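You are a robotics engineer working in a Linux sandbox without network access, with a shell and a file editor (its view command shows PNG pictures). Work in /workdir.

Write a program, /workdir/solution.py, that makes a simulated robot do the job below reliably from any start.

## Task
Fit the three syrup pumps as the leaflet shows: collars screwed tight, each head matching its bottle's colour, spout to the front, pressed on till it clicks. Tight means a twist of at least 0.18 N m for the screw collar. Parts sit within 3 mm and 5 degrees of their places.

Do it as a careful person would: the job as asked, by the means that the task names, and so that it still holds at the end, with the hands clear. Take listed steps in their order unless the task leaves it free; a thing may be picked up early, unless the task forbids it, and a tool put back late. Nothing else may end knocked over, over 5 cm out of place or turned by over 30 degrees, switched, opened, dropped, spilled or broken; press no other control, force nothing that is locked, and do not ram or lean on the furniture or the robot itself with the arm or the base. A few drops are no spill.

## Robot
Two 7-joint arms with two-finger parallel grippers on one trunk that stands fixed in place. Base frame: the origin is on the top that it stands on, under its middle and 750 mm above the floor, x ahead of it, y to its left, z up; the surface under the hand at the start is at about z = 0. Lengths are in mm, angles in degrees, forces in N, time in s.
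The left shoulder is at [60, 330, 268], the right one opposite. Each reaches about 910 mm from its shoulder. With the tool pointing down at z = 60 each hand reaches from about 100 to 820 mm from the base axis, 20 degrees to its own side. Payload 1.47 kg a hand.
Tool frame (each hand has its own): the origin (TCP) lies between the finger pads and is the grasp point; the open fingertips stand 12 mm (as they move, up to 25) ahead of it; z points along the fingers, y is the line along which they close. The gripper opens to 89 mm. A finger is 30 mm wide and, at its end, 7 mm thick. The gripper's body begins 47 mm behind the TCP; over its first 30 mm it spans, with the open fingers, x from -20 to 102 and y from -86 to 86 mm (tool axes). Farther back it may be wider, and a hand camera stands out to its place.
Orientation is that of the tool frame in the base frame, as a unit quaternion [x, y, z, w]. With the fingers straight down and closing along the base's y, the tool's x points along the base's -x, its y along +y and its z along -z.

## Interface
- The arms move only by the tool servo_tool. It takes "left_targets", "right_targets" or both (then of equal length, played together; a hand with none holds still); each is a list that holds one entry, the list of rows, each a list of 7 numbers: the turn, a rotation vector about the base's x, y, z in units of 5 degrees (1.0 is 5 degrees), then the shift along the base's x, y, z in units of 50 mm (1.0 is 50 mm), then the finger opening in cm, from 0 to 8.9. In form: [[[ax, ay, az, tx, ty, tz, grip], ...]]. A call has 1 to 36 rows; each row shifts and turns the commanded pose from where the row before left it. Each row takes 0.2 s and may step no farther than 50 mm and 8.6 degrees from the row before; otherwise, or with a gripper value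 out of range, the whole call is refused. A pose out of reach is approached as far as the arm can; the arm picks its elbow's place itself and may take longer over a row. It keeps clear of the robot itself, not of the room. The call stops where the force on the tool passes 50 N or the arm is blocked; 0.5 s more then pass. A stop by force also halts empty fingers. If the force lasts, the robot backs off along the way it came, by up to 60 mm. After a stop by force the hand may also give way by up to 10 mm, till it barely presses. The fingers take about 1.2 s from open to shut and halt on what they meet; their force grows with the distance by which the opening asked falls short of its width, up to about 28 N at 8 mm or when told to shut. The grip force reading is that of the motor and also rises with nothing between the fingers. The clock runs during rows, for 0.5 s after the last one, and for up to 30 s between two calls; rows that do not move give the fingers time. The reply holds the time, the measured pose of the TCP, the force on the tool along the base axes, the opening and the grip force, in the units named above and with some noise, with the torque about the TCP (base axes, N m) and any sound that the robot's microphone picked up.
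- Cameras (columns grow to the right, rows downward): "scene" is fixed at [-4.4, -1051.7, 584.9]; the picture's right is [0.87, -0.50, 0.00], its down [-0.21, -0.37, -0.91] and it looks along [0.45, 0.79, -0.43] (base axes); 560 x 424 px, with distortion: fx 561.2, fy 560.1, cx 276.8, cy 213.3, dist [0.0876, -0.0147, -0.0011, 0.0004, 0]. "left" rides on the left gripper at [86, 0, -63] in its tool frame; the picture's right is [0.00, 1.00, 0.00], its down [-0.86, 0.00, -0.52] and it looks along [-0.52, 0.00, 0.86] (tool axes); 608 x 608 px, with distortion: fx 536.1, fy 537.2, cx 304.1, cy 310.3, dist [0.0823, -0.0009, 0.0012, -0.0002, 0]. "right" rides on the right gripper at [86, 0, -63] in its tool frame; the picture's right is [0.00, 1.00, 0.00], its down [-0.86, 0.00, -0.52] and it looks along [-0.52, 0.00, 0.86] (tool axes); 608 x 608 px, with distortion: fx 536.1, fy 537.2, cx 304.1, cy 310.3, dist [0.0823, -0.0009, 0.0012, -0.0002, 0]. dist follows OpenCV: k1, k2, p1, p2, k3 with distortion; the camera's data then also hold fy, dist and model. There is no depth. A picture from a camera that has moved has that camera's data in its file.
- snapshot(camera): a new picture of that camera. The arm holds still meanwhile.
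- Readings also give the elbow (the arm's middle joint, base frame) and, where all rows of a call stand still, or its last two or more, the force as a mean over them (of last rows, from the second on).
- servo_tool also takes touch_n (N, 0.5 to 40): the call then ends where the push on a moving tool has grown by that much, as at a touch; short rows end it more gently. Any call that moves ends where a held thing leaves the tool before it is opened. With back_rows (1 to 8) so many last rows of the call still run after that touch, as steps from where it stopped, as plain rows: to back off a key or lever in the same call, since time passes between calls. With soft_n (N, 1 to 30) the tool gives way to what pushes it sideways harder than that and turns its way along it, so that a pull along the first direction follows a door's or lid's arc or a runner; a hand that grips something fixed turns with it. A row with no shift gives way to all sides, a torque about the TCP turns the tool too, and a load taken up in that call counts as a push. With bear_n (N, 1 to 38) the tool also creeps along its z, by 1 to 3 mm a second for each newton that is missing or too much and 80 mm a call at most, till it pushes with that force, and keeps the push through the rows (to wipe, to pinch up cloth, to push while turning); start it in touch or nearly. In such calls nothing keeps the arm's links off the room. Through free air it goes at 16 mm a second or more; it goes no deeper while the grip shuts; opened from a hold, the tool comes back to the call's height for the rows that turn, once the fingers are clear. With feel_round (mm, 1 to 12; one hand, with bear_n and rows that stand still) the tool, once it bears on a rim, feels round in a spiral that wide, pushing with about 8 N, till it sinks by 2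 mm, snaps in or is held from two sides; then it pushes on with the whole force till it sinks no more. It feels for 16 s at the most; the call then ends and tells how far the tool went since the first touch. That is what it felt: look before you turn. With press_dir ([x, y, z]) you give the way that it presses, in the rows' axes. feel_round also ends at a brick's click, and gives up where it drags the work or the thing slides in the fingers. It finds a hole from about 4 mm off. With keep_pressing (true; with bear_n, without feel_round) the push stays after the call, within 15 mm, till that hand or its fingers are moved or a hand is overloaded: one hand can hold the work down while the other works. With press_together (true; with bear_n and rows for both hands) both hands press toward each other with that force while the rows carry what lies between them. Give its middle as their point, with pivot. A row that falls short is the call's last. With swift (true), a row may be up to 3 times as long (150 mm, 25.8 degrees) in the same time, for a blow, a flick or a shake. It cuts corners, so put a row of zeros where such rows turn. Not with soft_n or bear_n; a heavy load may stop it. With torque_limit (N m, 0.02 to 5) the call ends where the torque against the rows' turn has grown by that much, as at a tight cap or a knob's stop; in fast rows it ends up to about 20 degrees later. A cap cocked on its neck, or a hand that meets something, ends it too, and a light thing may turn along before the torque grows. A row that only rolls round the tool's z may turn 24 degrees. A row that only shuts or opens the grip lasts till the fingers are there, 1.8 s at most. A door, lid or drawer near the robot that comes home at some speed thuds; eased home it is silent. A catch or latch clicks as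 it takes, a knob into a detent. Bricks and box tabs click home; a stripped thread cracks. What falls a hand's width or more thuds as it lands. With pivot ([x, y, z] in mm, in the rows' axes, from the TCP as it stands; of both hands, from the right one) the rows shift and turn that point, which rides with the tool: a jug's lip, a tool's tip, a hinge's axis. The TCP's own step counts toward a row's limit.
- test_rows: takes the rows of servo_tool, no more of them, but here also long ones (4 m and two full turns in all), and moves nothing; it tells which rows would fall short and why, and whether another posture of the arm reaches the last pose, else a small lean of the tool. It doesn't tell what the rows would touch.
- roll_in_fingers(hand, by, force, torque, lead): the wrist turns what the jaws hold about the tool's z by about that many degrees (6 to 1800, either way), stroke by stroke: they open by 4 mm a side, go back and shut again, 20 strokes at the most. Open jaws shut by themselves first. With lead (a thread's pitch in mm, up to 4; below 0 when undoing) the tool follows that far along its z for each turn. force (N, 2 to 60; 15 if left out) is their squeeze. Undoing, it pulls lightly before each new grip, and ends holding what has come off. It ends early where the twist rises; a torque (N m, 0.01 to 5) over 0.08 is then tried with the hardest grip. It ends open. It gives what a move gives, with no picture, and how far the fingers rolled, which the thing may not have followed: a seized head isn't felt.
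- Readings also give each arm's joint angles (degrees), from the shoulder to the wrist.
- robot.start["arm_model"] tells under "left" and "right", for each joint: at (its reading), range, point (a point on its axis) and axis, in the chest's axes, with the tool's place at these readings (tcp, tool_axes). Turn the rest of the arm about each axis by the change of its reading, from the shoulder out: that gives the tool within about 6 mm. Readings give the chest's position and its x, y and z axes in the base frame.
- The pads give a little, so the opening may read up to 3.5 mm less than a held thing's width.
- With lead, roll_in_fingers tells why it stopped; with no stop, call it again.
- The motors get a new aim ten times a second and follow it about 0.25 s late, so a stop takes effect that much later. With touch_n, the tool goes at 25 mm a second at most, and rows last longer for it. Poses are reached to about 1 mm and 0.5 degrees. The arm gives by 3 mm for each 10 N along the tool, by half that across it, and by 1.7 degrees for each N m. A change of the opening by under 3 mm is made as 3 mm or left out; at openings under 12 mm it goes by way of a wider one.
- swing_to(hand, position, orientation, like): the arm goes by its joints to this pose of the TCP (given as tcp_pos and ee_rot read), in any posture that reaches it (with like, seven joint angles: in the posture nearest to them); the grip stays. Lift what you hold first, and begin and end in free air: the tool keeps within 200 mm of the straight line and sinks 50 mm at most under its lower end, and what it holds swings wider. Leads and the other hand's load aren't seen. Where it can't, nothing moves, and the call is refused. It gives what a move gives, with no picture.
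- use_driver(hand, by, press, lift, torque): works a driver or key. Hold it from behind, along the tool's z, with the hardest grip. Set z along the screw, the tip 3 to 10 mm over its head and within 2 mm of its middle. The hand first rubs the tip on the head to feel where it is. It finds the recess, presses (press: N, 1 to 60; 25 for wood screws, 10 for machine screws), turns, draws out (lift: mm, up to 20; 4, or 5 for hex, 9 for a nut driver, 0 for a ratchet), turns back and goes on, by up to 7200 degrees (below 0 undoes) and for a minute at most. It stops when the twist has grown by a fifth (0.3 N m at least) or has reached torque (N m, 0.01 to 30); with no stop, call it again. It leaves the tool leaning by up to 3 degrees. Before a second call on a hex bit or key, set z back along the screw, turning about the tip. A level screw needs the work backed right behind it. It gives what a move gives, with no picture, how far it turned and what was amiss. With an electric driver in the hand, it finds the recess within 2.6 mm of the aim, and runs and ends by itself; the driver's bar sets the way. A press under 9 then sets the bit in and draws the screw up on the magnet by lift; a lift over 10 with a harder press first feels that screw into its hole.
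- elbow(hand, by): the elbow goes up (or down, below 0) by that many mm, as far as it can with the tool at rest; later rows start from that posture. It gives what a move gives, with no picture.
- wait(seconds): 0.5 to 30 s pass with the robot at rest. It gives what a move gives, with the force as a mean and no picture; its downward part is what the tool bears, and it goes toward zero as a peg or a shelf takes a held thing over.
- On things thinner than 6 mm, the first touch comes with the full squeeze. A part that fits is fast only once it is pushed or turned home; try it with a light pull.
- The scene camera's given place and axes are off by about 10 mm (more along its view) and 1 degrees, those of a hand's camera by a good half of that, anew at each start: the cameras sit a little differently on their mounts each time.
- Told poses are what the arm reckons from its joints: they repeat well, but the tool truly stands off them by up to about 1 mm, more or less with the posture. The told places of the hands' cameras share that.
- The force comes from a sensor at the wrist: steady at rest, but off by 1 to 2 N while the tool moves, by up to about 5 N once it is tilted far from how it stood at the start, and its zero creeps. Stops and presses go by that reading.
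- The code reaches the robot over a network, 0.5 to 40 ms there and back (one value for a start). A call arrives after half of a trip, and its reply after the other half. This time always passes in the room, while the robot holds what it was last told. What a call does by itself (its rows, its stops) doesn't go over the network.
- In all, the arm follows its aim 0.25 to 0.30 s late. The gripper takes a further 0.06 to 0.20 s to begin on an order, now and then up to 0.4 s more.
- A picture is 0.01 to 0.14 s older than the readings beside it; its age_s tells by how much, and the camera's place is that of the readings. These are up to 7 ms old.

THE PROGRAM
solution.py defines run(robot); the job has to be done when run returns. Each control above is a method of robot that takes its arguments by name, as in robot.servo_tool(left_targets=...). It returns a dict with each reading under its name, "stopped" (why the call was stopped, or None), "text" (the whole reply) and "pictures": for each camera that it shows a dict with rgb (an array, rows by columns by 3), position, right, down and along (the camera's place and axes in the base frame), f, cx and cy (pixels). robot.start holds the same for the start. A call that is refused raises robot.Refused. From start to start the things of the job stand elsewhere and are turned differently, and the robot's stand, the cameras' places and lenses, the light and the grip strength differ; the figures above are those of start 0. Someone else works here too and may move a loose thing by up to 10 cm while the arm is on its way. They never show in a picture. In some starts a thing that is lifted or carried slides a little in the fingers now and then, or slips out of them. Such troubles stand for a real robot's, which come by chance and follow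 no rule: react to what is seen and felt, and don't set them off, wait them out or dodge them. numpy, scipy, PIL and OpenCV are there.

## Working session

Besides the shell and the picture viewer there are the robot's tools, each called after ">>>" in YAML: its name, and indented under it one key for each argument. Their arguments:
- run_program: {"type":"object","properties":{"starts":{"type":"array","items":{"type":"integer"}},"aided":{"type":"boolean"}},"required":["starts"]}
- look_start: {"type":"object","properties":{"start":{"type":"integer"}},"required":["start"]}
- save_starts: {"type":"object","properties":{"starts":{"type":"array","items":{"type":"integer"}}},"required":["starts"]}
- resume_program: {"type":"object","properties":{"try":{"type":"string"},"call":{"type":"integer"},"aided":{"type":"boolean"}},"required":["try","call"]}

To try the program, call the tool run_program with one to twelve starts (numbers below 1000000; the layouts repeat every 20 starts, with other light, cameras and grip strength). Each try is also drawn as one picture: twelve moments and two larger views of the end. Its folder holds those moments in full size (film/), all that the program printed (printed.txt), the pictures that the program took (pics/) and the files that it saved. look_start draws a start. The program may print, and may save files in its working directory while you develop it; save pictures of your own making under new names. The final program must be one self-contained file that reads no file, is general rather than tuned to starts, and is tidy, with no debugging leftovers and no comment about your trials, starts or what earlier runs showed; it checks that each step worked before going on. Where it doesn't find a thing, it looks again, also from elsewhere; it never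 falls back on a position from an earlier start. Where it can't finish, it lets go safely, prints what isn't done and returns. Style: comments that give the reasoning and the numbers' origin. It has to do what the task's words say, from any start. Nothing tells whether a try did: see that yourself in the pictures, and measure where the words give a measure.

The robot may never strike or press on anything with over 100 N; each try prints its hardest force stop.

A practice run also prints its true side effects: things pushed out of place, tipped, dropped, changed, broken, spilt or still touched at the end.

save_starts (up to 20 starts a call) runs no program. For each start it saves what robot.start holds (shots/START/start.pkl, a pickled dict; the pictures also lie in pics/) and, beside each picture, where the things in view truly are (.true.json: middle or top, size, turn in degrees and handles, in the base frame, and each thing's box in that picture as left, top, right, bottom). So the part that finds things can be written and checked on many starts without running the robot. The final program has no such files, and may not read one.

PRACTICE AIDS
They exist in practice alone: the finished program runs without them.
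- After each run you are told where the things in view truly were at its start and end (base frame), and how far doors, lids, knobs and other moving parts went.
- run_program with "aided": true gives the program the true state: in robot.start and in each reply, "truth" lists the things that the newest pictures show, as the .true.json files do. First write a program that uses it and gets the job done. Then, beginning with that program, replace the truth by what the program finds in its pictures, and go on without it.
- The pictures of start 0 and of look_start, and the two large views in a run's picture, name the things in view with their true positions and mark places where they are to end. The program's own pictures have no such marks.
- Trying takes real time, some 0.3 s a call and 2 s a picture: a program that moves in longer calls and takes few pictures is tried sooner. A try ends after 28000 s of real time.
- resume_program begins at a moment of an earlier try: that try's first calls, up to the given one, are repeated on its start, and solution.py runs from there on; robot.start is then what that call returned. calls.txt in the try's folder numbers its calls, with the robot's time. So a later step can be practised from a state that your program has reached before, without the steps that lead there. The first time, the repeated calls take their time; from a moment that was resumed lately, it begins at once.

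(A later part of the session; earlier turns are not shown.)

```bash
cd /workdir/dev; cat src/a_geometry.py src/b_shapes.py src/c_view.py
```

```text
"""Fit three syrup pumps in the leaflet's order: pumps in, collars tight, heads clicked on.

Lengths are in mm, angles in degrees, forces in N. A pose is a 4 x 4 matrix, in the base
frame unless its name says otherwise. Things are found in the hand cameras' pictures by
fitting the edges of their known shapes, and every step is checked by feel and by sight.
"""
import itertools
from dataclasses import dataclass

import cv2
import numpy as np
from numpy.linalg import inv, norm
from scipy.ndimage import gaussian_filter, map_coordinates, maximum_filter
from scipy.optimize import least_squares
from scipy.spatial.transform import Rotation


class Trouble(Exception):
    """A step did not work; the text says what was seen or felt."""


# ---------------------------------------------------------------- geometry

def unit(v):
    return v / np.maximum(norm(v, axis=-1, keepdims=True), 1e-9)


def wrap(angle):
    return (angle + 180) % 360 - 180


def pose(at=(0, 0, 0), turn=(0, 0, 0)):
    """The pose with this position and this rotation vector."""
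    T = np.eye(4)
    T[:3, :3] = cv2.Rodrigues(np.radians(np.array(turn, float)))[0]
    T[:3, 3] = at
    return T


def up(height):
    return pose((0, 0, height))


def spin(angle):
    return pose(turn=(0, 0, angle))


def carry(T, points):
    return np.asarray(points, float) @ T[:3, :3].T + T[:3, 3]


def turn_of(T):
    return Rotation.from_matrix(T[:3, :3]).as_rotvec(degrees=True)


def bearing(v):
    return np.degrees(np.arctan2(v[1], v[0]))


def circle(count):
    a = np.arange(count) * 2 * np.pi / count
    return np.c_[np.cos(a), np.sin(a), np.zeros(count)]


def downward(yaw, lean=0):
    """The tool pointing down; its camera faces the bearing `yaw` and its fingers lean that way."""
    return spin(yaw) @ pose(turn=(0, 180 - lean, 0))


# ---------------------------------------------------------------- the things' shapes

class Lathe:
    """A round body about the z axis of `frame`.

    `outline` gives (radius, height) from the bottom up. `rims` are the circles that show as edges
    even where they aren't on the silhouette: those that bound a flat top.
    """

    def __init__(self, outline, rims=(), bore=0, frame=np.eye(4)):
        self.outline, self.rims, self.bore, self.frame = np.array(outline, float), rims, bore, frame

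    def hides(self, points):
        x, y, z = np.moveaxis(carry(inv(self.frame), points), -1, 0)
        radius = np.interp(z, self.outline[:, 1], self.outline[:, 0], left=0, right=0)
        return (np.hypot(x, y) < radius - 0.2) & (np.hypot(x, y) >= self.bore)

    def edges(self, eye):
        """Points about 1.5 mm apart on the rims and the silhouette, each with its edge's direction."""
        eye = carry(inv(self.frame), eye)
        points, ways = [], []

        def add_circle(radius, height, where=lambda ring: slice(None)):
            ring = circle(int(4 * radius) + 8)
            ring = ring[where(ring)]
            points.append(ring * radius + (0, 0, height))
            ways.append(np.cross((0, 0, 1), ring))

        for rim in self.rims:
            add_circle(*rim)
        # A corner of the outline is on the silhouette where just one of its two faces is in sight.
        faces = np.vstack([(1, 0), np.diff(self.outline, axis=0), (-1, 0)])
        for (r, h), below, above in zip(self.outline, faces, faces[1:]):
            add_circle(r, h, lambda ring: np.not_equal(*(dh * (ring @ eye - r) > dr * (eye[2] - h)
                                                         for dr, dh in (below, above))))
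        for (r0, h0), (r1, h1) in zip(self.outline, self.outline[1:]):
            if h1 - h0 < 3:
                continue
            # The line of sight grazes a cone this far round from the eye's side.
            graze = (r0 + (r1 - r0) * (eye[2] - h0) / (h1 - h0)) / max(norm(eye[:2]), 1e-6)
            for side in (-1, 1) if abs(graze) < 1 else ():
                a = np.arctan2(eye[1], eye[0]) + side * np.arccos(graze)
                low, high = (np.array([r * np.cos(a), r * np.sin(a), h]) for r, h in ((r0, h0), (r1, h1)))
                line = np.linspace(low, high, int((h1 - h0) / 1.5) + 2)[1:-1]
                points.append(line)
                ways.append(np.tile(unit(high - low), (len(line), 1)))
        return carry(self.frame, np.vstack(points)), np.vstack(ways) @ self.frame[:3, :3].T


def placed(shape, T):
    """A shape is a list of lathes; this is the same shape, moved."""
    return [Lathe(body.outline, body.rims, body.bore, T @ body.frame) for body in shape]


# The dimensions were measured in close pictures. The origins are the centres of the neck's rim, of
# the underside of the pump's flange, and of the collar's and the head's top; the spout runs along x.
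NECK = [Lathe([(18.1, -17.8), (18.1, -15.8), (15.2, -15.8), (15.2, 0)], [(15.2, 0), (12.1, -1.3)], bore=13.3)]
PUMP_TOP = [Lathe([(15, 0), (15, 2.5), (8, 2.5), (8, 16.3), (6.5, 18), (5, 18), (5, 41), (4, 42)],
                  [(15, 2.5), (4, 42)])]
PUMP_BODY = [Lathe([(4, -62), (4, -40), (11.4, -28), (11.4, 0)])]
DIP_TUBE = [Lathe([(4, -118), (4, -62)])]
COLLAR_BODY = [Lathe([(19.5, -20), (19.5, -0.9), (18.6, 0)], [(18.6, 0), (8.55, 0)])]
HEAD_BODY = [Lathe([(11, -26), (11, -14), (14, -8), (14, -1.5), (13.2, 0)], [(13.2, 0)])]
SPOUT = [Lathe([(3.9, 12), (3.2, 42)], frame=pose((0, 0, -4.5), (0, 90, 0)))]


# ---------------------------------------------------------------- seeing

def edge_field(rgb):
    """Each pixel's edge as a complex number: near 1 in size on an edge, at twice its normal's angle.

    Doubling the angle drops the edge's polarity. Dividing by the strongest gradient nearby, and by
    the picture's own grain, makes faint and strong edges count alike in any light.
    """
    smooth = cv2.GaussianBlur(rgb, (0, 0), 0.8)
    gradient = cv2.Scharr(smooth, -1, 1, 0, scale=1 / 32) + 1j * cv2.Scharr(smooth, -1, 0, 1, scale=1 / 32)
    power = (abs(gradient) ** 2).sum(-1)
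    grain = np.percentile(power[power > 0], 35) if power.any() else 1
    return (gradient ** 2).sum(-1) / (cv2.dilate(power, np.ones((3, 3))) + 10 * grain + 1)


def sample(image, pixels):
    return map_coordinates(image, [pixels[..., 1], pixels[..., 0]], order=1)


def told_pose(picture):
    T = pose(picture['position'])
    T[:3, :3] = np.transpose([picture['right'], picture['down'], picture['along']])
    return pose(T[:3, 3], turn_of(T))


class View:
    """One picture of a hand's camera."""

    def __init__(self, picture, hand):
        self.rgb = picture['rgb'].astype(np.float32)
        self.field = edge_field(self.rgb)
        # The picture's axes have more digits than the tool's reading; the place is the reading's,
        # so that what is seen is in the same terms as what is commanded.
        self.tool = pose(hand.tool[:3, 3], turn_of(told_pose(picture) @ inv(hand.told_mount)))
        self.focal = np.array([picture['f'], picture['fy']])
        self.middle = np.array([picture['cx'], picture['cy']])
        self.lens = picture['dist']
        self.hand, self.opening = hand, hand.opening

    @property
    def camera(self):
        return self.tool @ self.hand.mount

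    def project(self, points):
        x, y, z = np.moveaxis(carry(inv(self.camera), points), -1, 0)
        x, y = (np.clip(a / np.maximum(z, 1e-3), -2, 2) for a in (x, y))
        k1, k2, p1, p2, k3 = self.lens
        rr = x * x + y * y
        k = 1 + rr * (k1 + rr * (k2 + rr * k3))
        bent = (x * k + 2 * p1 * x * y + p2 * (rr + 2 * x * x), y * k + 2 * p2 * x * y + p1 * (rr + 2 * y * y))
        return np.stack(bent, -1) * self.focal + self.middle

    def shows(self, points):
        """Which points lie in the picture and not behind a finger."""
        pixels = self.project(points)
        inside = ((pixels > 3) & (pixels < np.array(self.rgb.shape[1::-1]) - 4)).all(-1)
        eye = carry(inv(self.tool), self.camera[:3, 3])
        sight = carry(inv(self.tool), points) - eye + 1e-9
        for low, high in finger_boxes(self.opening):
            a, b = (low - eye) / sight, (high - eye) / sight
            inside &= np.minimum(a, b).max(-1) > np.minimum(np.maximum(a, b).min(-1), 1)
        return inside

    def colour(self, points):
        """The median red, green and blue at these points."""
        pixels = self.project(points)
        return np.array([np.median(sample(self.rgb[..., c], pixels)) for c in range(3)])

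    def edges(self, shape, T, cover=()):
        """The edge points that this view shows of `shape` at T (in its own frame), with their
        normals in the picture. `cover` is a further shape, in the same frame, that may hide them."""
        eye = carry(inv(T), self.camera[:3, 3])
        points, ways = (np.vstack(a) for a in zip(*(body.edges(eye) for body in shape)))
        sight = points[:, None] + unit(eye - points)[:, None] * np.arange(0.7, 70, 1.2)[:, None]
        seen = self.shows(carry(T, points))
        for body in [*shape, *cover]:
            seen &= ~body.hides(sight).any(-1)
        points, ways = points[seen], ways[seen]
        along = unit(self.project(carry(T, points + 0.1 * ways)) - self.project(carry(T, points)))
        return points, along[:, ::-1] * (1, -1)

    def nearest_edges(self, pixels, normals, reach):
        """How far along each normal an edge that runs the same way lies, and how clear it is (0 to 1)."""
        steps = np.arange(-reach - 0.5, reach + 0.6, 0.5)
        field = sample(self.field, pixels[:, None] + steps[:, None] * normals[:, None])
        match = (field * ((normals @ (1, -1j)) ** 2)[:, None]).real
        before, at, after = match[:, :-2], match[:, 1:-1], match[:, 2:]
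        peaks = np.where((at >= before) & (at > after), at, 0).clip(0)
        best = np.arange(len(pixels)), (peaks * np.exp(-(steps[1:-1] / reach) ** 2)).argmax(-1)
        between = (after - before)[best] / np.maximum((2 * at - before - after)[best], 1e-6) / 4
        return steps[1:-1][best[1]] + between.clip(-0.25, 0.25), peaks[best]

    def rings(self, height, radii):
        """Where level, concentric circles lie at this height: centres, the clearest first."""
        (x0, x1), (y0, y1) = WORK_AREA
        grid = np.stack(np.meshgrid(np.arange(x0, x1), np.arange(y0, y1), [height]), -1)[:, :, 0].astype(float)
        pixels = self.project(grid).astype(np.float32)
        field = edge_field(cv2.remap(self.rgb, pixels, None, cv2.INTER_LINEAR))
        offset = np.add.outer(1j * np.arange(-22, 23), np.arange(-22, 23))
        band = sum(np.exp(-((abs(offset) - r) / 0.8) ** 2) for r in radii)
        kernel = band * np.exp(2j * np.angle(offset)) / band.sum()
        score = cv2.filter2D(field.real, -1, kernel.real) + cv2.filter2D(field.imag, -1, kernel.imag)
        peaks = (score == maximum_filter(score, 15)) & (score > 0.15)
        return grid[peaks][np.argsort(-score[peaks])][:12]


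def refine(shape, T, views, leeway, cover=(), step=np.zeros(6)):
    """Fit the shape's edges to the pictures' edges, starting from the pose T.

    `leeway` tells how far T may be off: three shifts and three turns in its own frame, 0 for not at all.
    Returns the pose, and the share of the shape's edges that the pictures bear out.
    """
    leeway = np.array(leeway, float)

    def moved(step):
        return T @ pose(*(step * leeway).reshape(2, 3))

    for reach in (4, 3, 2, 1.5, 1.5):
        now = moved(step)
        slopes, gaps, clarity = [], [], []
        for view in views:
            points, normals = view.edges(shape, now, cover)
            pixels = view.project(carry(now, points))
            gap, clear = view.nearest_edges(pixels, normals, reach)
            slopes.append(np.array([((view.project(carry(moved(step + d), points)) - pixels) * normals).sum(-1)
                                    for d in np.eye(6) / 100]).T * 100)
            gaps.append(gap)
            clarity.append(clear)
        slopes, gaps, clarity = np.vstack(slopes), np.concatenate(gaps), np.concatenate(clarity)
        if len(gaps) < 20:
            return T, 0.0
        change = np.zeros(6)
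        for _ in range(4):
            # Neighbouring points err alike, so each counts as if it were good to only 2 pixels.
            weight = clarity / (1 + (3 * (gaps - slopes @ change) / reach) ** 2) / 2 ** 2
            change = np.linalg.solve(slopes.T * weight @ slopes + np.eye(6), slopes.T * weight @ gaps - step)
        step = step + change
    return moved(step), float(np.mean((clarity > 0.2) & (abs(gaps - slopes @ change) < 1.1)))


def locate(shape, T, views, leeway, cover=()):
    """Like refine, for a pose that may be many pixels off: first narrow down random poses round T."""
    random, leeway = np.random.default_rng(0), np.array(leeway, float)
    edges = [view.edges(shape, T, cover) for view in views]
    steps = np.zeros((1, 6))
    for spread, blur in ((1, 4), (0.35, 2.5), (0.15, 1.5), (0.06, 1)):
        steps = random.choice(steps, 1200) + random.normal(0, spread, (1200, 6))
        turns = Rotation.from_rotvec(steps[:, 3:] * leeway[3:], degrees=True).as_matrix()
        score = np.zeros(len(steps))
        for view, (points, normals) in zip(views, edges):
            moved = points[::2] @ turns.transpose(0, 2, 1) + (steps * leeway)[:, None, :3]
            field = sample(gaussian_filter(view.field, blur), view.project(carry(T, moved)))
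            score += (field @ (normals[::2] @ (1, -1j)) ** 2).real
        steps = steps[np.argsort(-score)[:15]]
    fits = [refine(shape, T, views, leeway, cover, step) for step in (np.zeros(6), steps[0])]
    return max(fits, key=lambda fit: fit[1])
```

```bash
cd /workdir/dev; cat src/d_hand.py src/e_station.py
```

```text
# ---------------------------------------------------------------- the hands

def fingertip(opening):
    """How far the fingertips stand ahead of the TCP: they swing on 55 mm links, 12 mm ahead when open."""
    return np.sqrt(55 ** 2 - (opening / 2 - 9) ** 2) - 30


def finger_boxes(opening):
    """Both fingers as (low, high) corners in the tool's frame: a thin end, a thick part and the links."""
    tip, inner = fingertip(opening), opening / 2
    return [np.sort([(-15, side * inner, -47), (15, side * (inner + thick), end)], axis=0)
            for side in (-1, 1) for thick, end in ((7, tip), (14, tip - 10), (30, tip - 42))]


def hand_points(opening):
    """Points that fill the fingers, the knuckles, the gripper's body and the camera, in the tool's frame."""
    boxes = finger_boxes(opening) + [((-20, -86, -80), (20, 86, -42)), ((-38, -55, -100), (38, 55, -60)),
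                                     ((-56, -30, -120), (70, 30, -78)), ((68, -25, -100), (106, 25, -52))]
    return np.vstack([list(itertools.product(*(np.linspace(a, b, int((b - a) / 12) + 2) for a, b in zip(*box))))
                      for box in boxes])


class Hand:
    """One arm with its gripper and camera."""

    def __init__(self, robot, side):
        self.robot, self.side, self.reply = robot, side, robot.start
        self.model = robot.start['arm_model'][side]
        self.chest = np.array(robot.start['chest position'])
        self.shoulder = self.chest + self.model['point'][0]
        self.told_mount = inv(self.tool) @ told_pose(robot.start['pictures'][side])
        self.mount = self.told_mount        # the camera's pose in the tool's frame
        self.calibrated = False
        self.aim = self.tool        # rows add to the commanded pose, which a load pulls off the measured one
        self.grip = min(self.opening, 89)
        self.heard = ''

    def read(self, name):
        return np.array(self.reply[f'{self.side}_{name}'], float)

    @property
    def tool(self):
        return pose(self.read('tcp_pos'), Rotation.from_quat(self.read('ee_rot')).as_rotvec(degrees=True))

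    @property
    def opening(self):
        return float(self.read('gripper_width'))

    @property
    def force(self):
        return self.read('mean force' if f'{self.side}_mean force' in self.reply else 'contact_force')

    def note(self, reply, aim=None):
        """Take in a call's reply. After a stop, the commanded pose is wherever the tool got to."""
        self.reply = reply
        self.heard += str(reply.get('heard') or '')
        self.aim = self.tool if aim is None or reply['stopped'] else aim
        return reply['stopped']

    def rows_to(self, T):
        shift, turn = T[:3, 3] - self.aim[:3, 3], turn_of(T @ inv(self.aim))
        count = int(max(norm(shift) / 30, norm(turn) / 8)) + 1
        return [[*map(float, turn / 5 / count), *map(float, shift / 50 / count), self.grip / 10]] * count

    def move(self, T, rest=0, **options):
        """Go straight to T, then stand for `rest` rows. Returns why it was stopped, if it was."""
        rows = self.rows_to(T) + [[0] * 6 + [self.grip / 10]] * rest
        return self.note(self.robot.servo_tool(**{f'{self.side}_targets': [rows]}, **options), T)

    def go(self, T, careful=False):
        """Go straight to T through what should be free air; a careful move ends at a light touch."""
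        verdict = self.robot.test_rows(**{f'{self.side}_targets': [self.rows_to(T)]})['text']
        if 'fall short' in verdict:
            raise Trouble(f'the {self.side} arm cannot reach {T[:3, 3].round()}')
        stopped = self.move(T, rest=2, **({'touch_n': TOUCH} if careful else {}))
        if stopped or norm(self.tool[:3, 3] - T[:3, 3]) > 4:
            self.aim = self.tool
            raise Trouble(f'the {self.side} hand was held up at {self.tool[:3, 3].round()}: {stopped}')

    def settle(self, T):
        """Go to T and trim the last half millimetre. The joints stick a little, so full steps would hunt."""
        self.move(T, rest=2)
        for _ in range(3):
            error = T[:3, 3] - self.tool[:3, 3]
            if not 0.25 < norm(error[:2]) < 3:
                break
            self.move(pose(0.7 * error) @ self.aim, rest=2)

        self.grip = opening
        self.move(self.aim)

    def snapshot(self):
        return View(self.robot.snapshot(camera=self.side)['pictures'][self.side], self)

    def forward(self, joints):
        """The tool's pose at these joint angles, and how it moves with each joint."""
        T, points, axes = pose(self.chest), [], []
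        for angle, zero, point, axis in zip(joints, *(self.model[k] for k in ('at', 'point', 'axis'))):
            points.append(carry(T, point))
            axes.append(T[:3, :3] @ axis)
            T = T @ pose(point, np.multiply(axis, angle - zero)) @ pose(np.negative(point))
        tool = pose(self.model['tcp'])
        tool[:3, :3] = np.transpose(self.model['tool_axes'])
        T = T @ tool
        return T, np.vstack([np.radians(np.cross(axes, T[:3, 3] - points)).T, np.transpose(axes)])

    def joints_for(self, T):
        """Joint angles for the pose T with the elbow up and well inside all limits, or None."""
        outward = bearing(T[:3, 3] - self.shoulder)
        joints = np.array([outward, -20, 0, 100, 0, 80, wrap(outward - bearing(T[:3, 0]))])
        scale = np.array([0.2] * 3 + [1] * 3)       # 5 mm weigh as much as one degree
        for _ in range(40):
            now, slopes = self.forward(joints)
            error = np.r_[T[:3, 3] - now[:3, 3], turn_of(T @ inv(now))] * scale
            slopes = slopes * scale[:, None]
            solve = slopes.T @ inv(slopes @ slopes.T + 1e-3 * np.eye(6))
            untwist = -0.5 * joints * (0, 0, 1, 0, 0.3, 0, 0)
            step = solve @ (error - slopes @ untwist) + untwist
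            joints = joints + step / max(1, abs(step).max() / 20)
            if abs(step).max() < 0.1:
                break
        joints[6] = wrap(joints[6])
        low, high = np.transpose(self.model['range'])
        margin = np.array([8, 5, 8, 6, 8, 8, 15])
        return joints if norm(error) < 0.2 and (joints > low + margin).all() and (joints < high - margin).all() else None

    def swing(self, T):
        """Go by the joints to T. Both ends must be high above everything."""
        joints = self.joints_for(T)
        if joints is None:
            raise Trouble(f'the {self.side} arm has no posture for {T[:3, 3].round()}')
        try:
            reply = self.robot.swing_to(hand=self.side, position=T[:3, 3].tolist(), like=joints.tolist(),
                                        orientation=Rotation.from_matrix(T[:3, :3]).as_quat().tolist())
        except self.robot.Refused as refusal:
            raise Trouble(f'the {self.side} arm cannot swing to {T[:3, 3].round()}: {refusal}')
        if self.note(reply, T):
            raise Trouble(f'the {self.side} arm was stopped in a swing: {reply["stopped"]}')
        self.move(T, rest=1)


# ---------------------------------------------------------------- the station

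@dataclass(eq=False)
class Kind:
    """A kind of part. Heights are in its own frame, unless said otherwise."""
    name: str
    shape: list         # what shows of it where it waits
    held: list          # what shows of it in the hand
    fitted: list        # what shows of it on a bottle
    ring: tuple         # the height and the radii of the circles that it is spotted by
    waits: float        # its origin's height in the base frame, on the board or in the holder
    home: np.ndarray    # its pose when fitted, from the neck's rim
    top: float
    bottom: float
    width: float        # where it is gripped
    tips: float         # the fingertips' height in that grip


PUMP = Kind('pump', PUMP_TOP + PUMP_BODY, PUMP_TOP + PUMP_BODY + DIP_TUBE, PUMP_TOP, (2.5, (15,)),
            130, up(0), 42, -118, 16, 5)
COLLAR = Kind('collar', COLLAR_BODY, COLLAR_BODY, COLLAR_BODY, (0, (8.55, 19)),
              28, up(7), 0, -20, 39, -16)
HEAD = Kind('head', HEAD_BODY + SPOUT, HEAD_BODY + SPOUT, HEAD_BODY + SPOUT, (0, (13.5,)),
            34, up(56) @ spin(-90), 0, -26, 28, -16)
KINDS = (PUMP, COLLAR, HEAD)

# Seen from the front, the leaflet shows red, yellow and green from left to right. The rack's x runs
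# that way, so its front is -y; its origin is the middle neck's rim.
COLOURS = ('red', 'yellow', 'green')
HUES = np.array([352, 44, 140])
PITCH = 95
RIM_HEIGHT = 142        # 143 on the board, a little less where the rack overhangs it
WORK_AREA = ((60, 700), (-680, 460))


@dataclass(eq=False)
class Thing:
    """A part, or a bottle (kind None), and the views that showed it."""
    kind: Kind
    colour: int
    pose: np.ndarray
    support: float
    sightings: list


def colour_of(rgb):
    """The index of this colour in COLOURS, or None for a dull or another one."""
    hue, saturation, _ = cv2.cvtColor(np.float32(rgb).reshape(1, 1, 3), cv2.COLOR_RGB2HSV)[0, 0]
    off = abs(wrap(hue - HUES))
    return int(off.argmin()) if saturation > 0.2 and off.min() < 40 else None


def stack(count):
    """The shape of a neck with its first `count` parts on, from its rim."""
    return NECK + [body for kind in KINDS[:count] for body in placed(kind.fitted, kind.home)]


def spout_bearing(view, T):
    """Which way the spout of the head at T points: along it lies the head's colour, with edges beside it."""
    bearings = np.arange(0, 360, 4)
    own = view.colour(carry(T, 8 * circle(12)))
    line = np.linspace((19, 0, -2), (41, 0, -2), 12)
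    along = [view.colour(carry(T @ spin(a), line)) for a in bearings]
    likeness = unit(np.array(along) - np.mean(along, -1, keepdims=True)) @ unit(own - own.mean())
    likely = bearings[np.argsort(-likeness)[:8]]
    return max(likely, key=lambda a: refine(SPOUT, T @ spin(a), [view], (0, 0, 0, 0, 0, 2))[1])


def gather(things):
    """Merge the sightings of each thing; the best attested come first."""
    merged = []
    for thing in sorted(things, key=lambda t: -t.support):
        for other in merged:
            if thing.colour == other.colour and norm(thing.pose[:2, 3] - other.pose[:2, 3]) < 28:
                if all(thing.sightings[0][0] is not view for view, _ in other.sightings):
                    other.support += thing.support
                    other.sightings += thing.sightings
                break
        else:
            merged.append(thing)
    return sorted(merged, key=lambda t: -t.support)


class Station:
    """What is known of the rack and the loose parts."""

    def __init__(self):
        self.rack = None
        self.fitted = [0, 0, 0]     # how many parts each bottle carries
        self.loose = []
        self.holder = []            # the places in it where pumps stood
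        self.landmarks = []

    def rim(self, bottle):
        return self.rack @ pose(((bottle - 1) * PITCH, 0, 0))

    def rack_shape(self):
        return [body for i in range(3) for body in placed(stack(self.fitted[i]), pose(((i - 1) * PITCH, 0, 0)))]

    def blocks(self, without=None):
        """The obstacles as upright blocks: pose of the top, half length, half width, and radius added to those."""
        blocks = [(pose((60, side * 330, 420)), 0, 0, 70) for side in (-1, 1)]      # the arms' bases
        blocks += [(pose((*at, 64)), 0, 0, 42) for at in self.holder]
        parts = [(t.kind, t.pose) for t in self.loose if t is not without]
        if self.rack is not None:
            blocks += [(self.rack @ up(-104), 142, 47, 0), (self.rack @ up(-22), 122, 27, 12)]      # tray, bottles
            for i in {0, 1, 2} - {without}:
                blocks.append((self.rim(i), 0, 0, 18))
                parts += [(kind, self.rim(i) @ kind.home) for kind in KINDS[:self.fitted[i]]]
        for kind, T in parts:
            blocks += {PUMP: [(T @ up(3), 0, 0, 15), (T @ up(42), 0, 0, 8)], COLLAR: [(T, 0, 0, 19.5)],
                       HEAD: [(T, 0, 0, 14), (T @ pose((30, 0, 0)), 18, 0, 4)]}[kind]
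        return blocks

    def room(self, points, without=None):
        """How far the nearest obstacle is from these points."""
        room = np.inf
        for T, length, width, radius in self.blocks(without):
            x, y, z = carry(inv(T), points).T
            beside = np.hypot((abs(x) - length).clip(0), (abs(y) - width).clip(0)) - radius
            room = min(room, np.maximum(beside, z).min())
        return room

    def spot_bottles(self, view):
        for count in set(self.fitted):
            last = KINDS[count - 1]
            height, radii = (last.home[2, 3] + last.ring[0], last.ring[1]) if count else (0, (12.2, 15.2))
            shape = [body for body in stack(count) if body.rims]
            for centre in view.rings(RIM_HEIGHT + height, radii):
                T = pose(centre) @ up(-height)
                colour = colour_of(view.colour(carry(T @ up(-24), 28 * circle(24))))
                if colour is not None and self.fitted[colour] == count:
                    T, support = refine(shape, T, [view], (3, 3, 8, 0, 0, 0))
                    if support > 0.55:
                        yield Thing(None, colour, T, support, [(view, view.project(T[:3, 3]))])

    def spot_parts(self, view, kind):
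        for centre in view.rings(kind.waits + kind.ring[0], kind.ring[1]):
            # What seems to lie behind something known is that thing itself, taken at a wrong height.
            if self.room(np.linspace(centre + (0, 0, 5), view.camera[:3, 3], 80)[:60]) < 0:
                continue
            T = pose(centre) @ up(-kind.ring[0])
            colour = colour_of(view.colour(carry(pose(centre), (8 if kind is HEAD else 12) * circle(16))))
            if (colour is None) == (kind is HEAD):
                continue
            if kind is HEAD:
                T = T @ spin(spout_bearing(view, T))
            T, support = refine(kind.shape, T, [view], (3, 3, 8, 0, 0, 4 * (kind is HEAD)))
            if support > (0.55 if kind is PUMP else 0.65):
                yield Thing(kind, colour, T, support, [(view, view.project(T[:3, 3]))])

    def find_rack(self, views):
        """Any two bottles at the right distance tell the rack's pose."""
        bottles = gather([bottle for view in views for bottle in self.spot_bottles(view)])
        pairs = [(a, b) for a, b in itertools.permutations(bottles, 2) if a.colour < b.colour
                 and abs(norm(b.pose[:2, 3] - a.pose[:2, 3]) / (b.colour - a.colour) - PITCH) < 10]
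        if not pairs:
            return None
        a, b = max(pairs, key=lambda pair: pair[0].support * pair[1].support)
        T = a.pose @ spin(bearing(b.pose[:3, 3] - a.pose[:3, 3])) @ pose(((1 - a.colour) * PITCH, 0, 0))
        own = [t for t in bottles if norm(carry(T, ((t.colour - 1) * PITCH, 0, 0))[:2] - t.pose[:2, 3]) < 25]
        self.landmarks += own
        views = list({id(view): view for t in own for view, _ in t.sightings}.values())
        return refine(self.rack_shape(), T, views, (4, 4, 5, 0.5, 2, 2))[0]

    def interpret(self, views):
        """Forget where things were and find them in these views."""
        self.loose, self.landmarks = [], []
        self.rack = self.find_rack(views)
        for number, kind in enumerate(KINDS):
            things = gather([part for view in views for part in self.spot_parts(view, kind)])
            wanted = [i if kind is HEAD else None for i in range(3) if self.fitted[i] <= number]
            for thing in things:
                if thing.colour in wanted:
                    wanted.remove(thing.colour)
                    leeway = (3, 3, 5, 0, 0, 4 * (kind is HEAD))
                    thing.pose = refine(kind.shape, thing.pose, [view for view, _ in thing.sightings], leeway)[0]
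                    self.loose.append(thing)
        self.landmarks += self.loose

    def calibrate(self, hand):
        """Find the camera's mount that brings all sightings of each landmark to one point."""
        marks = [t for t in self.landmarks if len(t.sightings) > 1]
        start = np.concatenate([np.zeros(6)] + [t.pose[:3, 3] for t in marks])
        heights = np.array([t.kind.waits if t.kind else RIM_HEIGHT for t in marks])
        doubt = np.array([1 if t.kind else 5 for t in marks])

        def misfit(x):
            hand.mount = hand.told_mount @ pose(x[:3], x[3:6])
            places = x[6:].reshape(-1, 3)
            pixels = [view.project(at) - seen for at, t in zip(places, marks) for view, seen in t.sightings]
            return np.concatenate([np.ravel(pixels) / 0.5, (places[:, 2] - heights) / doubt, x[:3] / 15, x[3:6]])

        solution = least_squares(misfit, start, loss='soft_l1').x
        return np.median(abs(misfit(solution)))
```

```bash
cd /workdir/dev; cat src/f_job.py
```

```text
# ---------------------------------------------------------------- the job

TOUCH = 5               # N; the force reading wanders by up to 2 N while the tool moves
TRAVEL = 280            # the TCP's height between places: over the fitted heads (200) and the leaflet
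SPOTS = ((320, -340), (320, -120), (320, 100), (480, -80))
MORE_SPOTS = ((200, -500), (430, -440), (210, -120), (220, 120), (460, 180), (500, -240))


class Job:
    def __init__(self, robot):
        self.robot = robot
        self.hand, self.idle = Hand(robot, 'right'), Hand(robot, 'left')
        self.station = Station()
        self.held = None        # the thing in the fingers; its pose is where it was taken from
        self.hold = None        # its pose in the tool's frame
        self.barred = []        # tool poses that were out of reach or met something

    # ------------------------------------------------------------ getting about

    def lifted(self, T, kind=None):
        """The pose T raised to where the hand, with a part of this kind, passes over everything."""
        height = TRAVEL + (72 if kind is PUMP else 0)       # a pump hangs 148 under the TCP
        return up(max(0, height - T[2, 3])) @ T

    def rise(self):
        self.hand.go(self.lifted(self.hand.aim, self.held and self.held.kind))

    def travel(self, T):
        self.rise()
        over = self.lifted(T, self.held and self.held.kind)
        self.hand.swing(over)
        if over[2, 3] > T[2, 3]:
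            self.hand.go(T, careful=True)

    def park(self, hand):
        hand.go(self.lifted(hand.aim))
        hand.swing(pose((250, hand.shoulder[1] * 1.65, 400)) @ downward(180))

    def workable(self, tools, kind, without):
        """Of (cost, tool pose) pairs, yield the poses that have room and are in reach, the best first."""
        points, ranked = hand_points(kind.width + 18), []
        for cost, T in tools:
            room = self.station.room(carry(T, points), without)
            if room > 3 and not any(abs(T - other).max() < 8 and norm(turn_of(inv(T) @ other)) < 20
                                    for other in self.barred):
                # The leaflet leans behind the parts, so the camera had better be on the robot's side.
                ranked.append((cost + max(0, 20 - room) + 1.5 * T[0, 0], T))
        for _, T in sorted(ranked, key=lambda pair: pair[0]):
            if all(self.hand.joints_for(end) is not None for end in (T, self.lifted(T, kind))):
                yield T

    def grips(self, thing):
        """The fingertips go round the part's axis. Leaning the hand gains reach close to the arm's base
        and far out, and room beside the rack."""
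        kind = thing.kind
        # A spout has to lie between the fingers, and mustn't hide from the camera what is under the head.
        yaws = (0, 22, -22, 158, -158) if kind is HEAD else range(0, 360, 15)
        tools = [(0.3 * abs(lean), thing.pose @ up(kind.tips + 15 * abs(np.sin(np.radians(lean))))
                  @ downward(yaw, lean) @ up(-fingertip(kind.width)))
                 for yaw in yaws for lean in (0, 12, -12, 24, -24)]
        return self.workable(tools, kind, thing)

    def placings(self, kind, hold, bottle):
        """The tool poses that bring a part, held so, home on the bottle."""
        home = self.station.rim(bottle) @ kind.home
        yaws = (0,) if kind is HEAD else range(0, 360, 15)
        return self.workable([(0, home @ spin(yaw) @ inv(hold)) for yaw in yaws], kind, bottle)

    def upright(self, bottle, height, side=150):
        """The tool along the bottle's axis, this high over its rim. `side` is the camera's bearing round
        the tool, from the way out from the shoulder."""
        rim = self.station.rim(bottle)
        yaw = bearing(rim[:3, 3] - self.hand.shoulder) + side + 180 - bearing(rim[:3, 0])
        return rim @ up(height) @ downward(yaw)

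    # ------------------------------------------------------------ looking

    def look_down(self, spots):
        """Pictures of these spots from nearly straight above."""
        views = []
        for spot, distance in itertools.product(spots, (470, 400)):
            turn = downward(bearing(spot - self.hand.shoulder[:2]) + 180, -20)
            T = pose((*spot, 0)) @ turn @ self.hand.mount @ up(-distance)
            T = pose((*spot, 0)) @ turn @ pose(turn=turn_of(self.hand.mount)) @ up(-distance) @ inv(self.hand.mount)
            if self.hand.joints_for(T) is not None and not any(spot == done for done, _ in views):
                self.travel(T)
                views.append((spot, self.hand.snapshot()))
        return [view for _, view in views]

    def survey(self):
        """Find the rack and all loose parts anew, looking from more places if anything is missing."""
        station, views = self.station, []
        for spots in (SPOTS, MORE_SPOTS):
            views += self.look_down(spots)
            station.interpret(views)
            if station.rack is not None and not self.hand.calibrated:
                views += self.calibrate(views)
            if station.rack is not None and len(station.loose) + sum(station.fitted) + bool(self.held) >= 9:
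                break
        if station.rack is None:
            raise Trouble('the rack is nowhere to be seen')
        station.holder = station.holder or [t.pose[:2, 3] for t in station.loose if t.kind is PUMP]

    def calibrate(self, views):
        """Turning the tool on the spot shows exactly where its axis runs in the camera's picture."""
        turned = []
        for side in (-120, 0, 120):
            self.travel(self.upright(1, 150, side))
            turned.append(self.hand.snapshot())
        self.station.interpret(views + turned)
        for _ in range(2):
            if self.station.rack is None or self.station.calibrate(self.hand) > 1.5:
                raise Trouble('the pictures do not agree on where things are')
            self.station.interpret(views + turned)
        self.hand.calibrated = True
        return turned

    def cover(self, T, view):
        """The held part's shape in the frame T."""
        return placed(self.held.kind.held, inv(T) @ view.tool @ self.hold) if self.held else ()

    def track_rack(self, view):
        station = self.station
        rack, support = locate(station.rack_shape(), station.rack, [view], (3, 3, 0.5, 0.1, 0.3, 1),
                               self.cover(station.rack, view))
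        if support < 0.55:
            raise Trouble('the rack is not where it was')
        station.rack = rack

    def check_hold(self, view):
        """See how the part lies in the fingers now; it may have slid or pivoted between the pads."""
        kind = self.held.kind
        if abs(self.hand.opening - kind.width) > 4:
            self.held = None
            raise Trouble(f'the {kind.name} has left the fingers')
        square = spin(bearing(inv(self.hold)[:3, 1]) - 90)      # turns the part's y to the closing line
        T, support = locate(placed(kind.held, inv(square)), view.tool @ self.hold @ square, [view],
                            (2, 0.7, 3, 0.4, 3, 3 * (kind is HEAD)))
        if support < 0.45:
            raise Trouble(f'the {kind.name} is not as it was in the fingers')
        self.hold = inv(view.tool) @ T @ inv(square)

    def inspect(self, kind, bottle, views):
        """How a part sits on the bottle, as its pose from where it belongs; None if it isn't there."""
        home = self.station.rim(bottle) @ kind.home
        below = placed(stack(KINDS.index(kind)), inv(kind.home @ up(3)))
        T, support = locate(kind.fitted, home @ up(3), views, (0.5, 0.5, 5, 1, 1, 6 * (kind is HEAD)), below)
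        return inv(home) @ T if support > 0.55 else None

    # ------------------------------------------------------------ handling

    def pick(self, kind, bottle):
        hand, station = self.hand, self.station
        things = [t for t in station.loose if t.kind is kind and t.colour in (None, bottle)]
        plans = ((t, T) for t in things for T in self.grips(t)
                 if next(self.placings(kind, inv(T) @ t.pose, bottle), None) is not None)
        thing, planned = next(plans, (None, None))
        if thing is None:
            raise Trouble(f'no {kind.name} is seen where the hand can take it')
        grip = inv(thing.pose) @ planned
        self.barred.append(planned)
        self.rise()
        hand.set_grip(kind.width + 18)
        self.travel(up(65) @ planned)
        views = []
        for _ in range(2):      # from over the part, and again with the fingers round it
            views.append(hand.snapshot())
            thing.pose, support = locate(kind.shape, thing.pose, views, (3, 3, 1.5, 1, 1, 4 * (kind is HEAD)))
            if support < 0.55:
                self.barred.pop()
                raise Trouble(f'the {kind.name} is not where it was')
            hand.go(thing.pose @ grip, careful=True)
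        self.barred.pop()
        hand.set_grip(0)
        if abs(hand.opening - kind.width) > 3:
            hand.set_grip(kind.width + 18)
            raise Trouble(f'the fingers did not close on the {kind.name}')
        station.loose.remove(thing)
        self.held, self.hold = thing, inv(hand.tool) @ thing.pose
        hand.go(up(60) @ hand.aim, careful=True)
        self.check_hold(hand.snapshot())

    def bring(self, bottle):
        """Line the held part up over the bottle. Returns the pose that it is to go down to."""
        hand, station, kind = self.hand, self.station, self.held.kind
        T = next(self.placings(kind, self.hold, bottle), None)
        if T is None:
            raise Trouble(f'the {kind.name} cannot be brought to its bottle')
        seat = inv(station.rim(bottle)) @ T @ self.hold
        meets = (0 if kind is PUMP else PUMP.top) - kind.bottom - kind.home[2, 3]       # first contact, over home
        self.travel(station.rim(bottle) @ seat @ up(meets + 60) @ inv(self.hold))
        # The part hides what lies less than about 30 mm under it.
        for gap in (32, 4):
            view = hand.snapshot()
            self.check_hold(view)
            self.track_rack(view)
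            rim = station.rim(bottle)
            rim = refine(stack(station.fitted[bottle]), rim, [view], (1, 1, 0.4, 0.7, 0.7, 0), self.cover(rim, view))[0]
            T = rim @ seat @ up(meets + gap) @ inv(self.hold)
            hand.go(T, careful=True)
        hand.settle(T)
        return rim @ seat

    def height_over(self, home):
        return (inv(home) @ self.hand.tool @ self.hold)[2, 3]

    def lower(self, home):
        """Go down the bottle's axis till the part bears. Returns how far over home it is."""
        self.hand.move(pose(-home[:3, 2] * (self.height_over(home) + 2)) @ self.hand.aim, touch_n=4)
        return self.height_over(home)

    def relax(self, zero):
        """Take the load off the tool, so that nothing springs when the fingers open."""
        for _ in range(10):
            load = self.hand.force - zero
            if norm(load) < 1.5:
                break
            self.hand.move(pose(load * (0.12, 0.12, 0.25)) @ self.hand.aim, rest=3)

    def release(self):
        self.hand.set_grip(self.held.kind.width + 18)
        self.held = None
        self.hand.go(up(70) @ self.hand.tool, careful=True)

    def press(self, axis, zero, force, depth):
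        """Push along -axis in short steps till a click, this force or this depth. Pushing bends the arm
        sideways too, so each step also gives way to the side load."""
        hand = self.hand
        hand.heard, start = '', hand.tool[:3, 3]
        for _ in range(45):
            load = hand.force - zero
            along = load @ axis
            if 'snap' in hand.heard or along > force or (start - hand.tool[:3, 3]) @ axis > depth:
                break
            hand.move(pose(0.15 * (load - along * axis) - 1.2 * axis) @ hand.aim, rest=3)
        clicked = 'snap' in hand.heard
        self.relax(zero)
        return clicked

    # ------------------------------------------------------------ the leaflet's steps

    def fit_pump(self, bottle):
        if not self.held:
            self.pick(PUMP, bottle)
        home = self.bring(bottle)
        zero = self.hand.force
        left = self.lower(home)
        if left > 42:
            raise Trouble('the dip tube met the neck')
        self.relax(zero)
        self.release()
        view = self.hand.snapshot()
        off = self.inspect(PUMP, bottle, [view])
        if off is None or abs(off[2, 3]) > 2:
            raise Trouble('the pump is not down in its bottle')
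        self.station.fitted[bottle] = 1

    def fit_collar(self, bottle):
        hand = self.hand
        if not self.held:
            self.pick(COLLAR, bottle)
        home = self.bring(bottle)
        zero = hand.force
        left = self.lower(home)
        if left > 50:
            raise Trouble('the collar met the stem')
        self.relax(zero)
        self.release()
        self.travel(self.upright(bottle, 90))
        off = self.inspect(COLLAR, bottle, [hand.snapshot()])
        if off is None:
            raise Trouble('the collar is not on its bottle')
        height = COLLAR.home[2, 3] + off[2, 3] + COLLAR.tips + fingertip(COLLAR.width)
        hand.go(self.upright(bottle, height), careful=True)
        hand.settle(self.upright(bottle, height))
        for _ in range(3):
            stopped = hand.note(self.robot.roll_in_fingers(hand=hand.side, by=720, force=20, torque=0.25, lead=3))
            hand.grip = hand.opening
            if stopped:
                break
        hand.go(up(70) @ hand.aim, careful=True)
        off = self.inspect(COLLAR, bottle, [hand.snapshot()])
        if 'torque' not in str(stopped) or off is None or abs(off[2, 3]) > 2:
            raise Trouble('the collar is not tight')
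        self.station.fitted[bottle] = 2

    def fit_head(self, bottle):
        hand = self.hand
        if not self.held:
            self.pick(HEAD, bottle)
        home = self.bring(bottle)
        zero = hand.force
        left = self.lower(home)
        if left > 10.8:
            raise Trouble('the head met the top of the stem')
        clicked = self.press(home[:3, 2], zero, 40, left + 2)
        self.release()
        off = self.inspect(HEAD, bottle, [hand.snapshot()])
        if not clicked or off is None or abs(off[2, 3]) > 2:
            raise Trouble('the head did not click')
        self.station.fitted[bottle] = 3

    def work(self):
        self.park(self.idle)
        self.survey()
        for step in (self.fit_pump, self.fit_collar, self.fit_head):
            for bottle in range(3):
                for attempt in range(3):
                    try:
                        step(bottle)
                        break
                    except Trouble as trouble:
                        print(f'{COLOURS[bottle]} bottle: {trouble}')
                        if attempt == 2:
                            raise
                        self.survey()


def run(robot):
    job = Job(robot)
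    try:
        job.work()
    except Trouble as trouble:
        print(f'Not done: {trouble}')
    job.rise()
```

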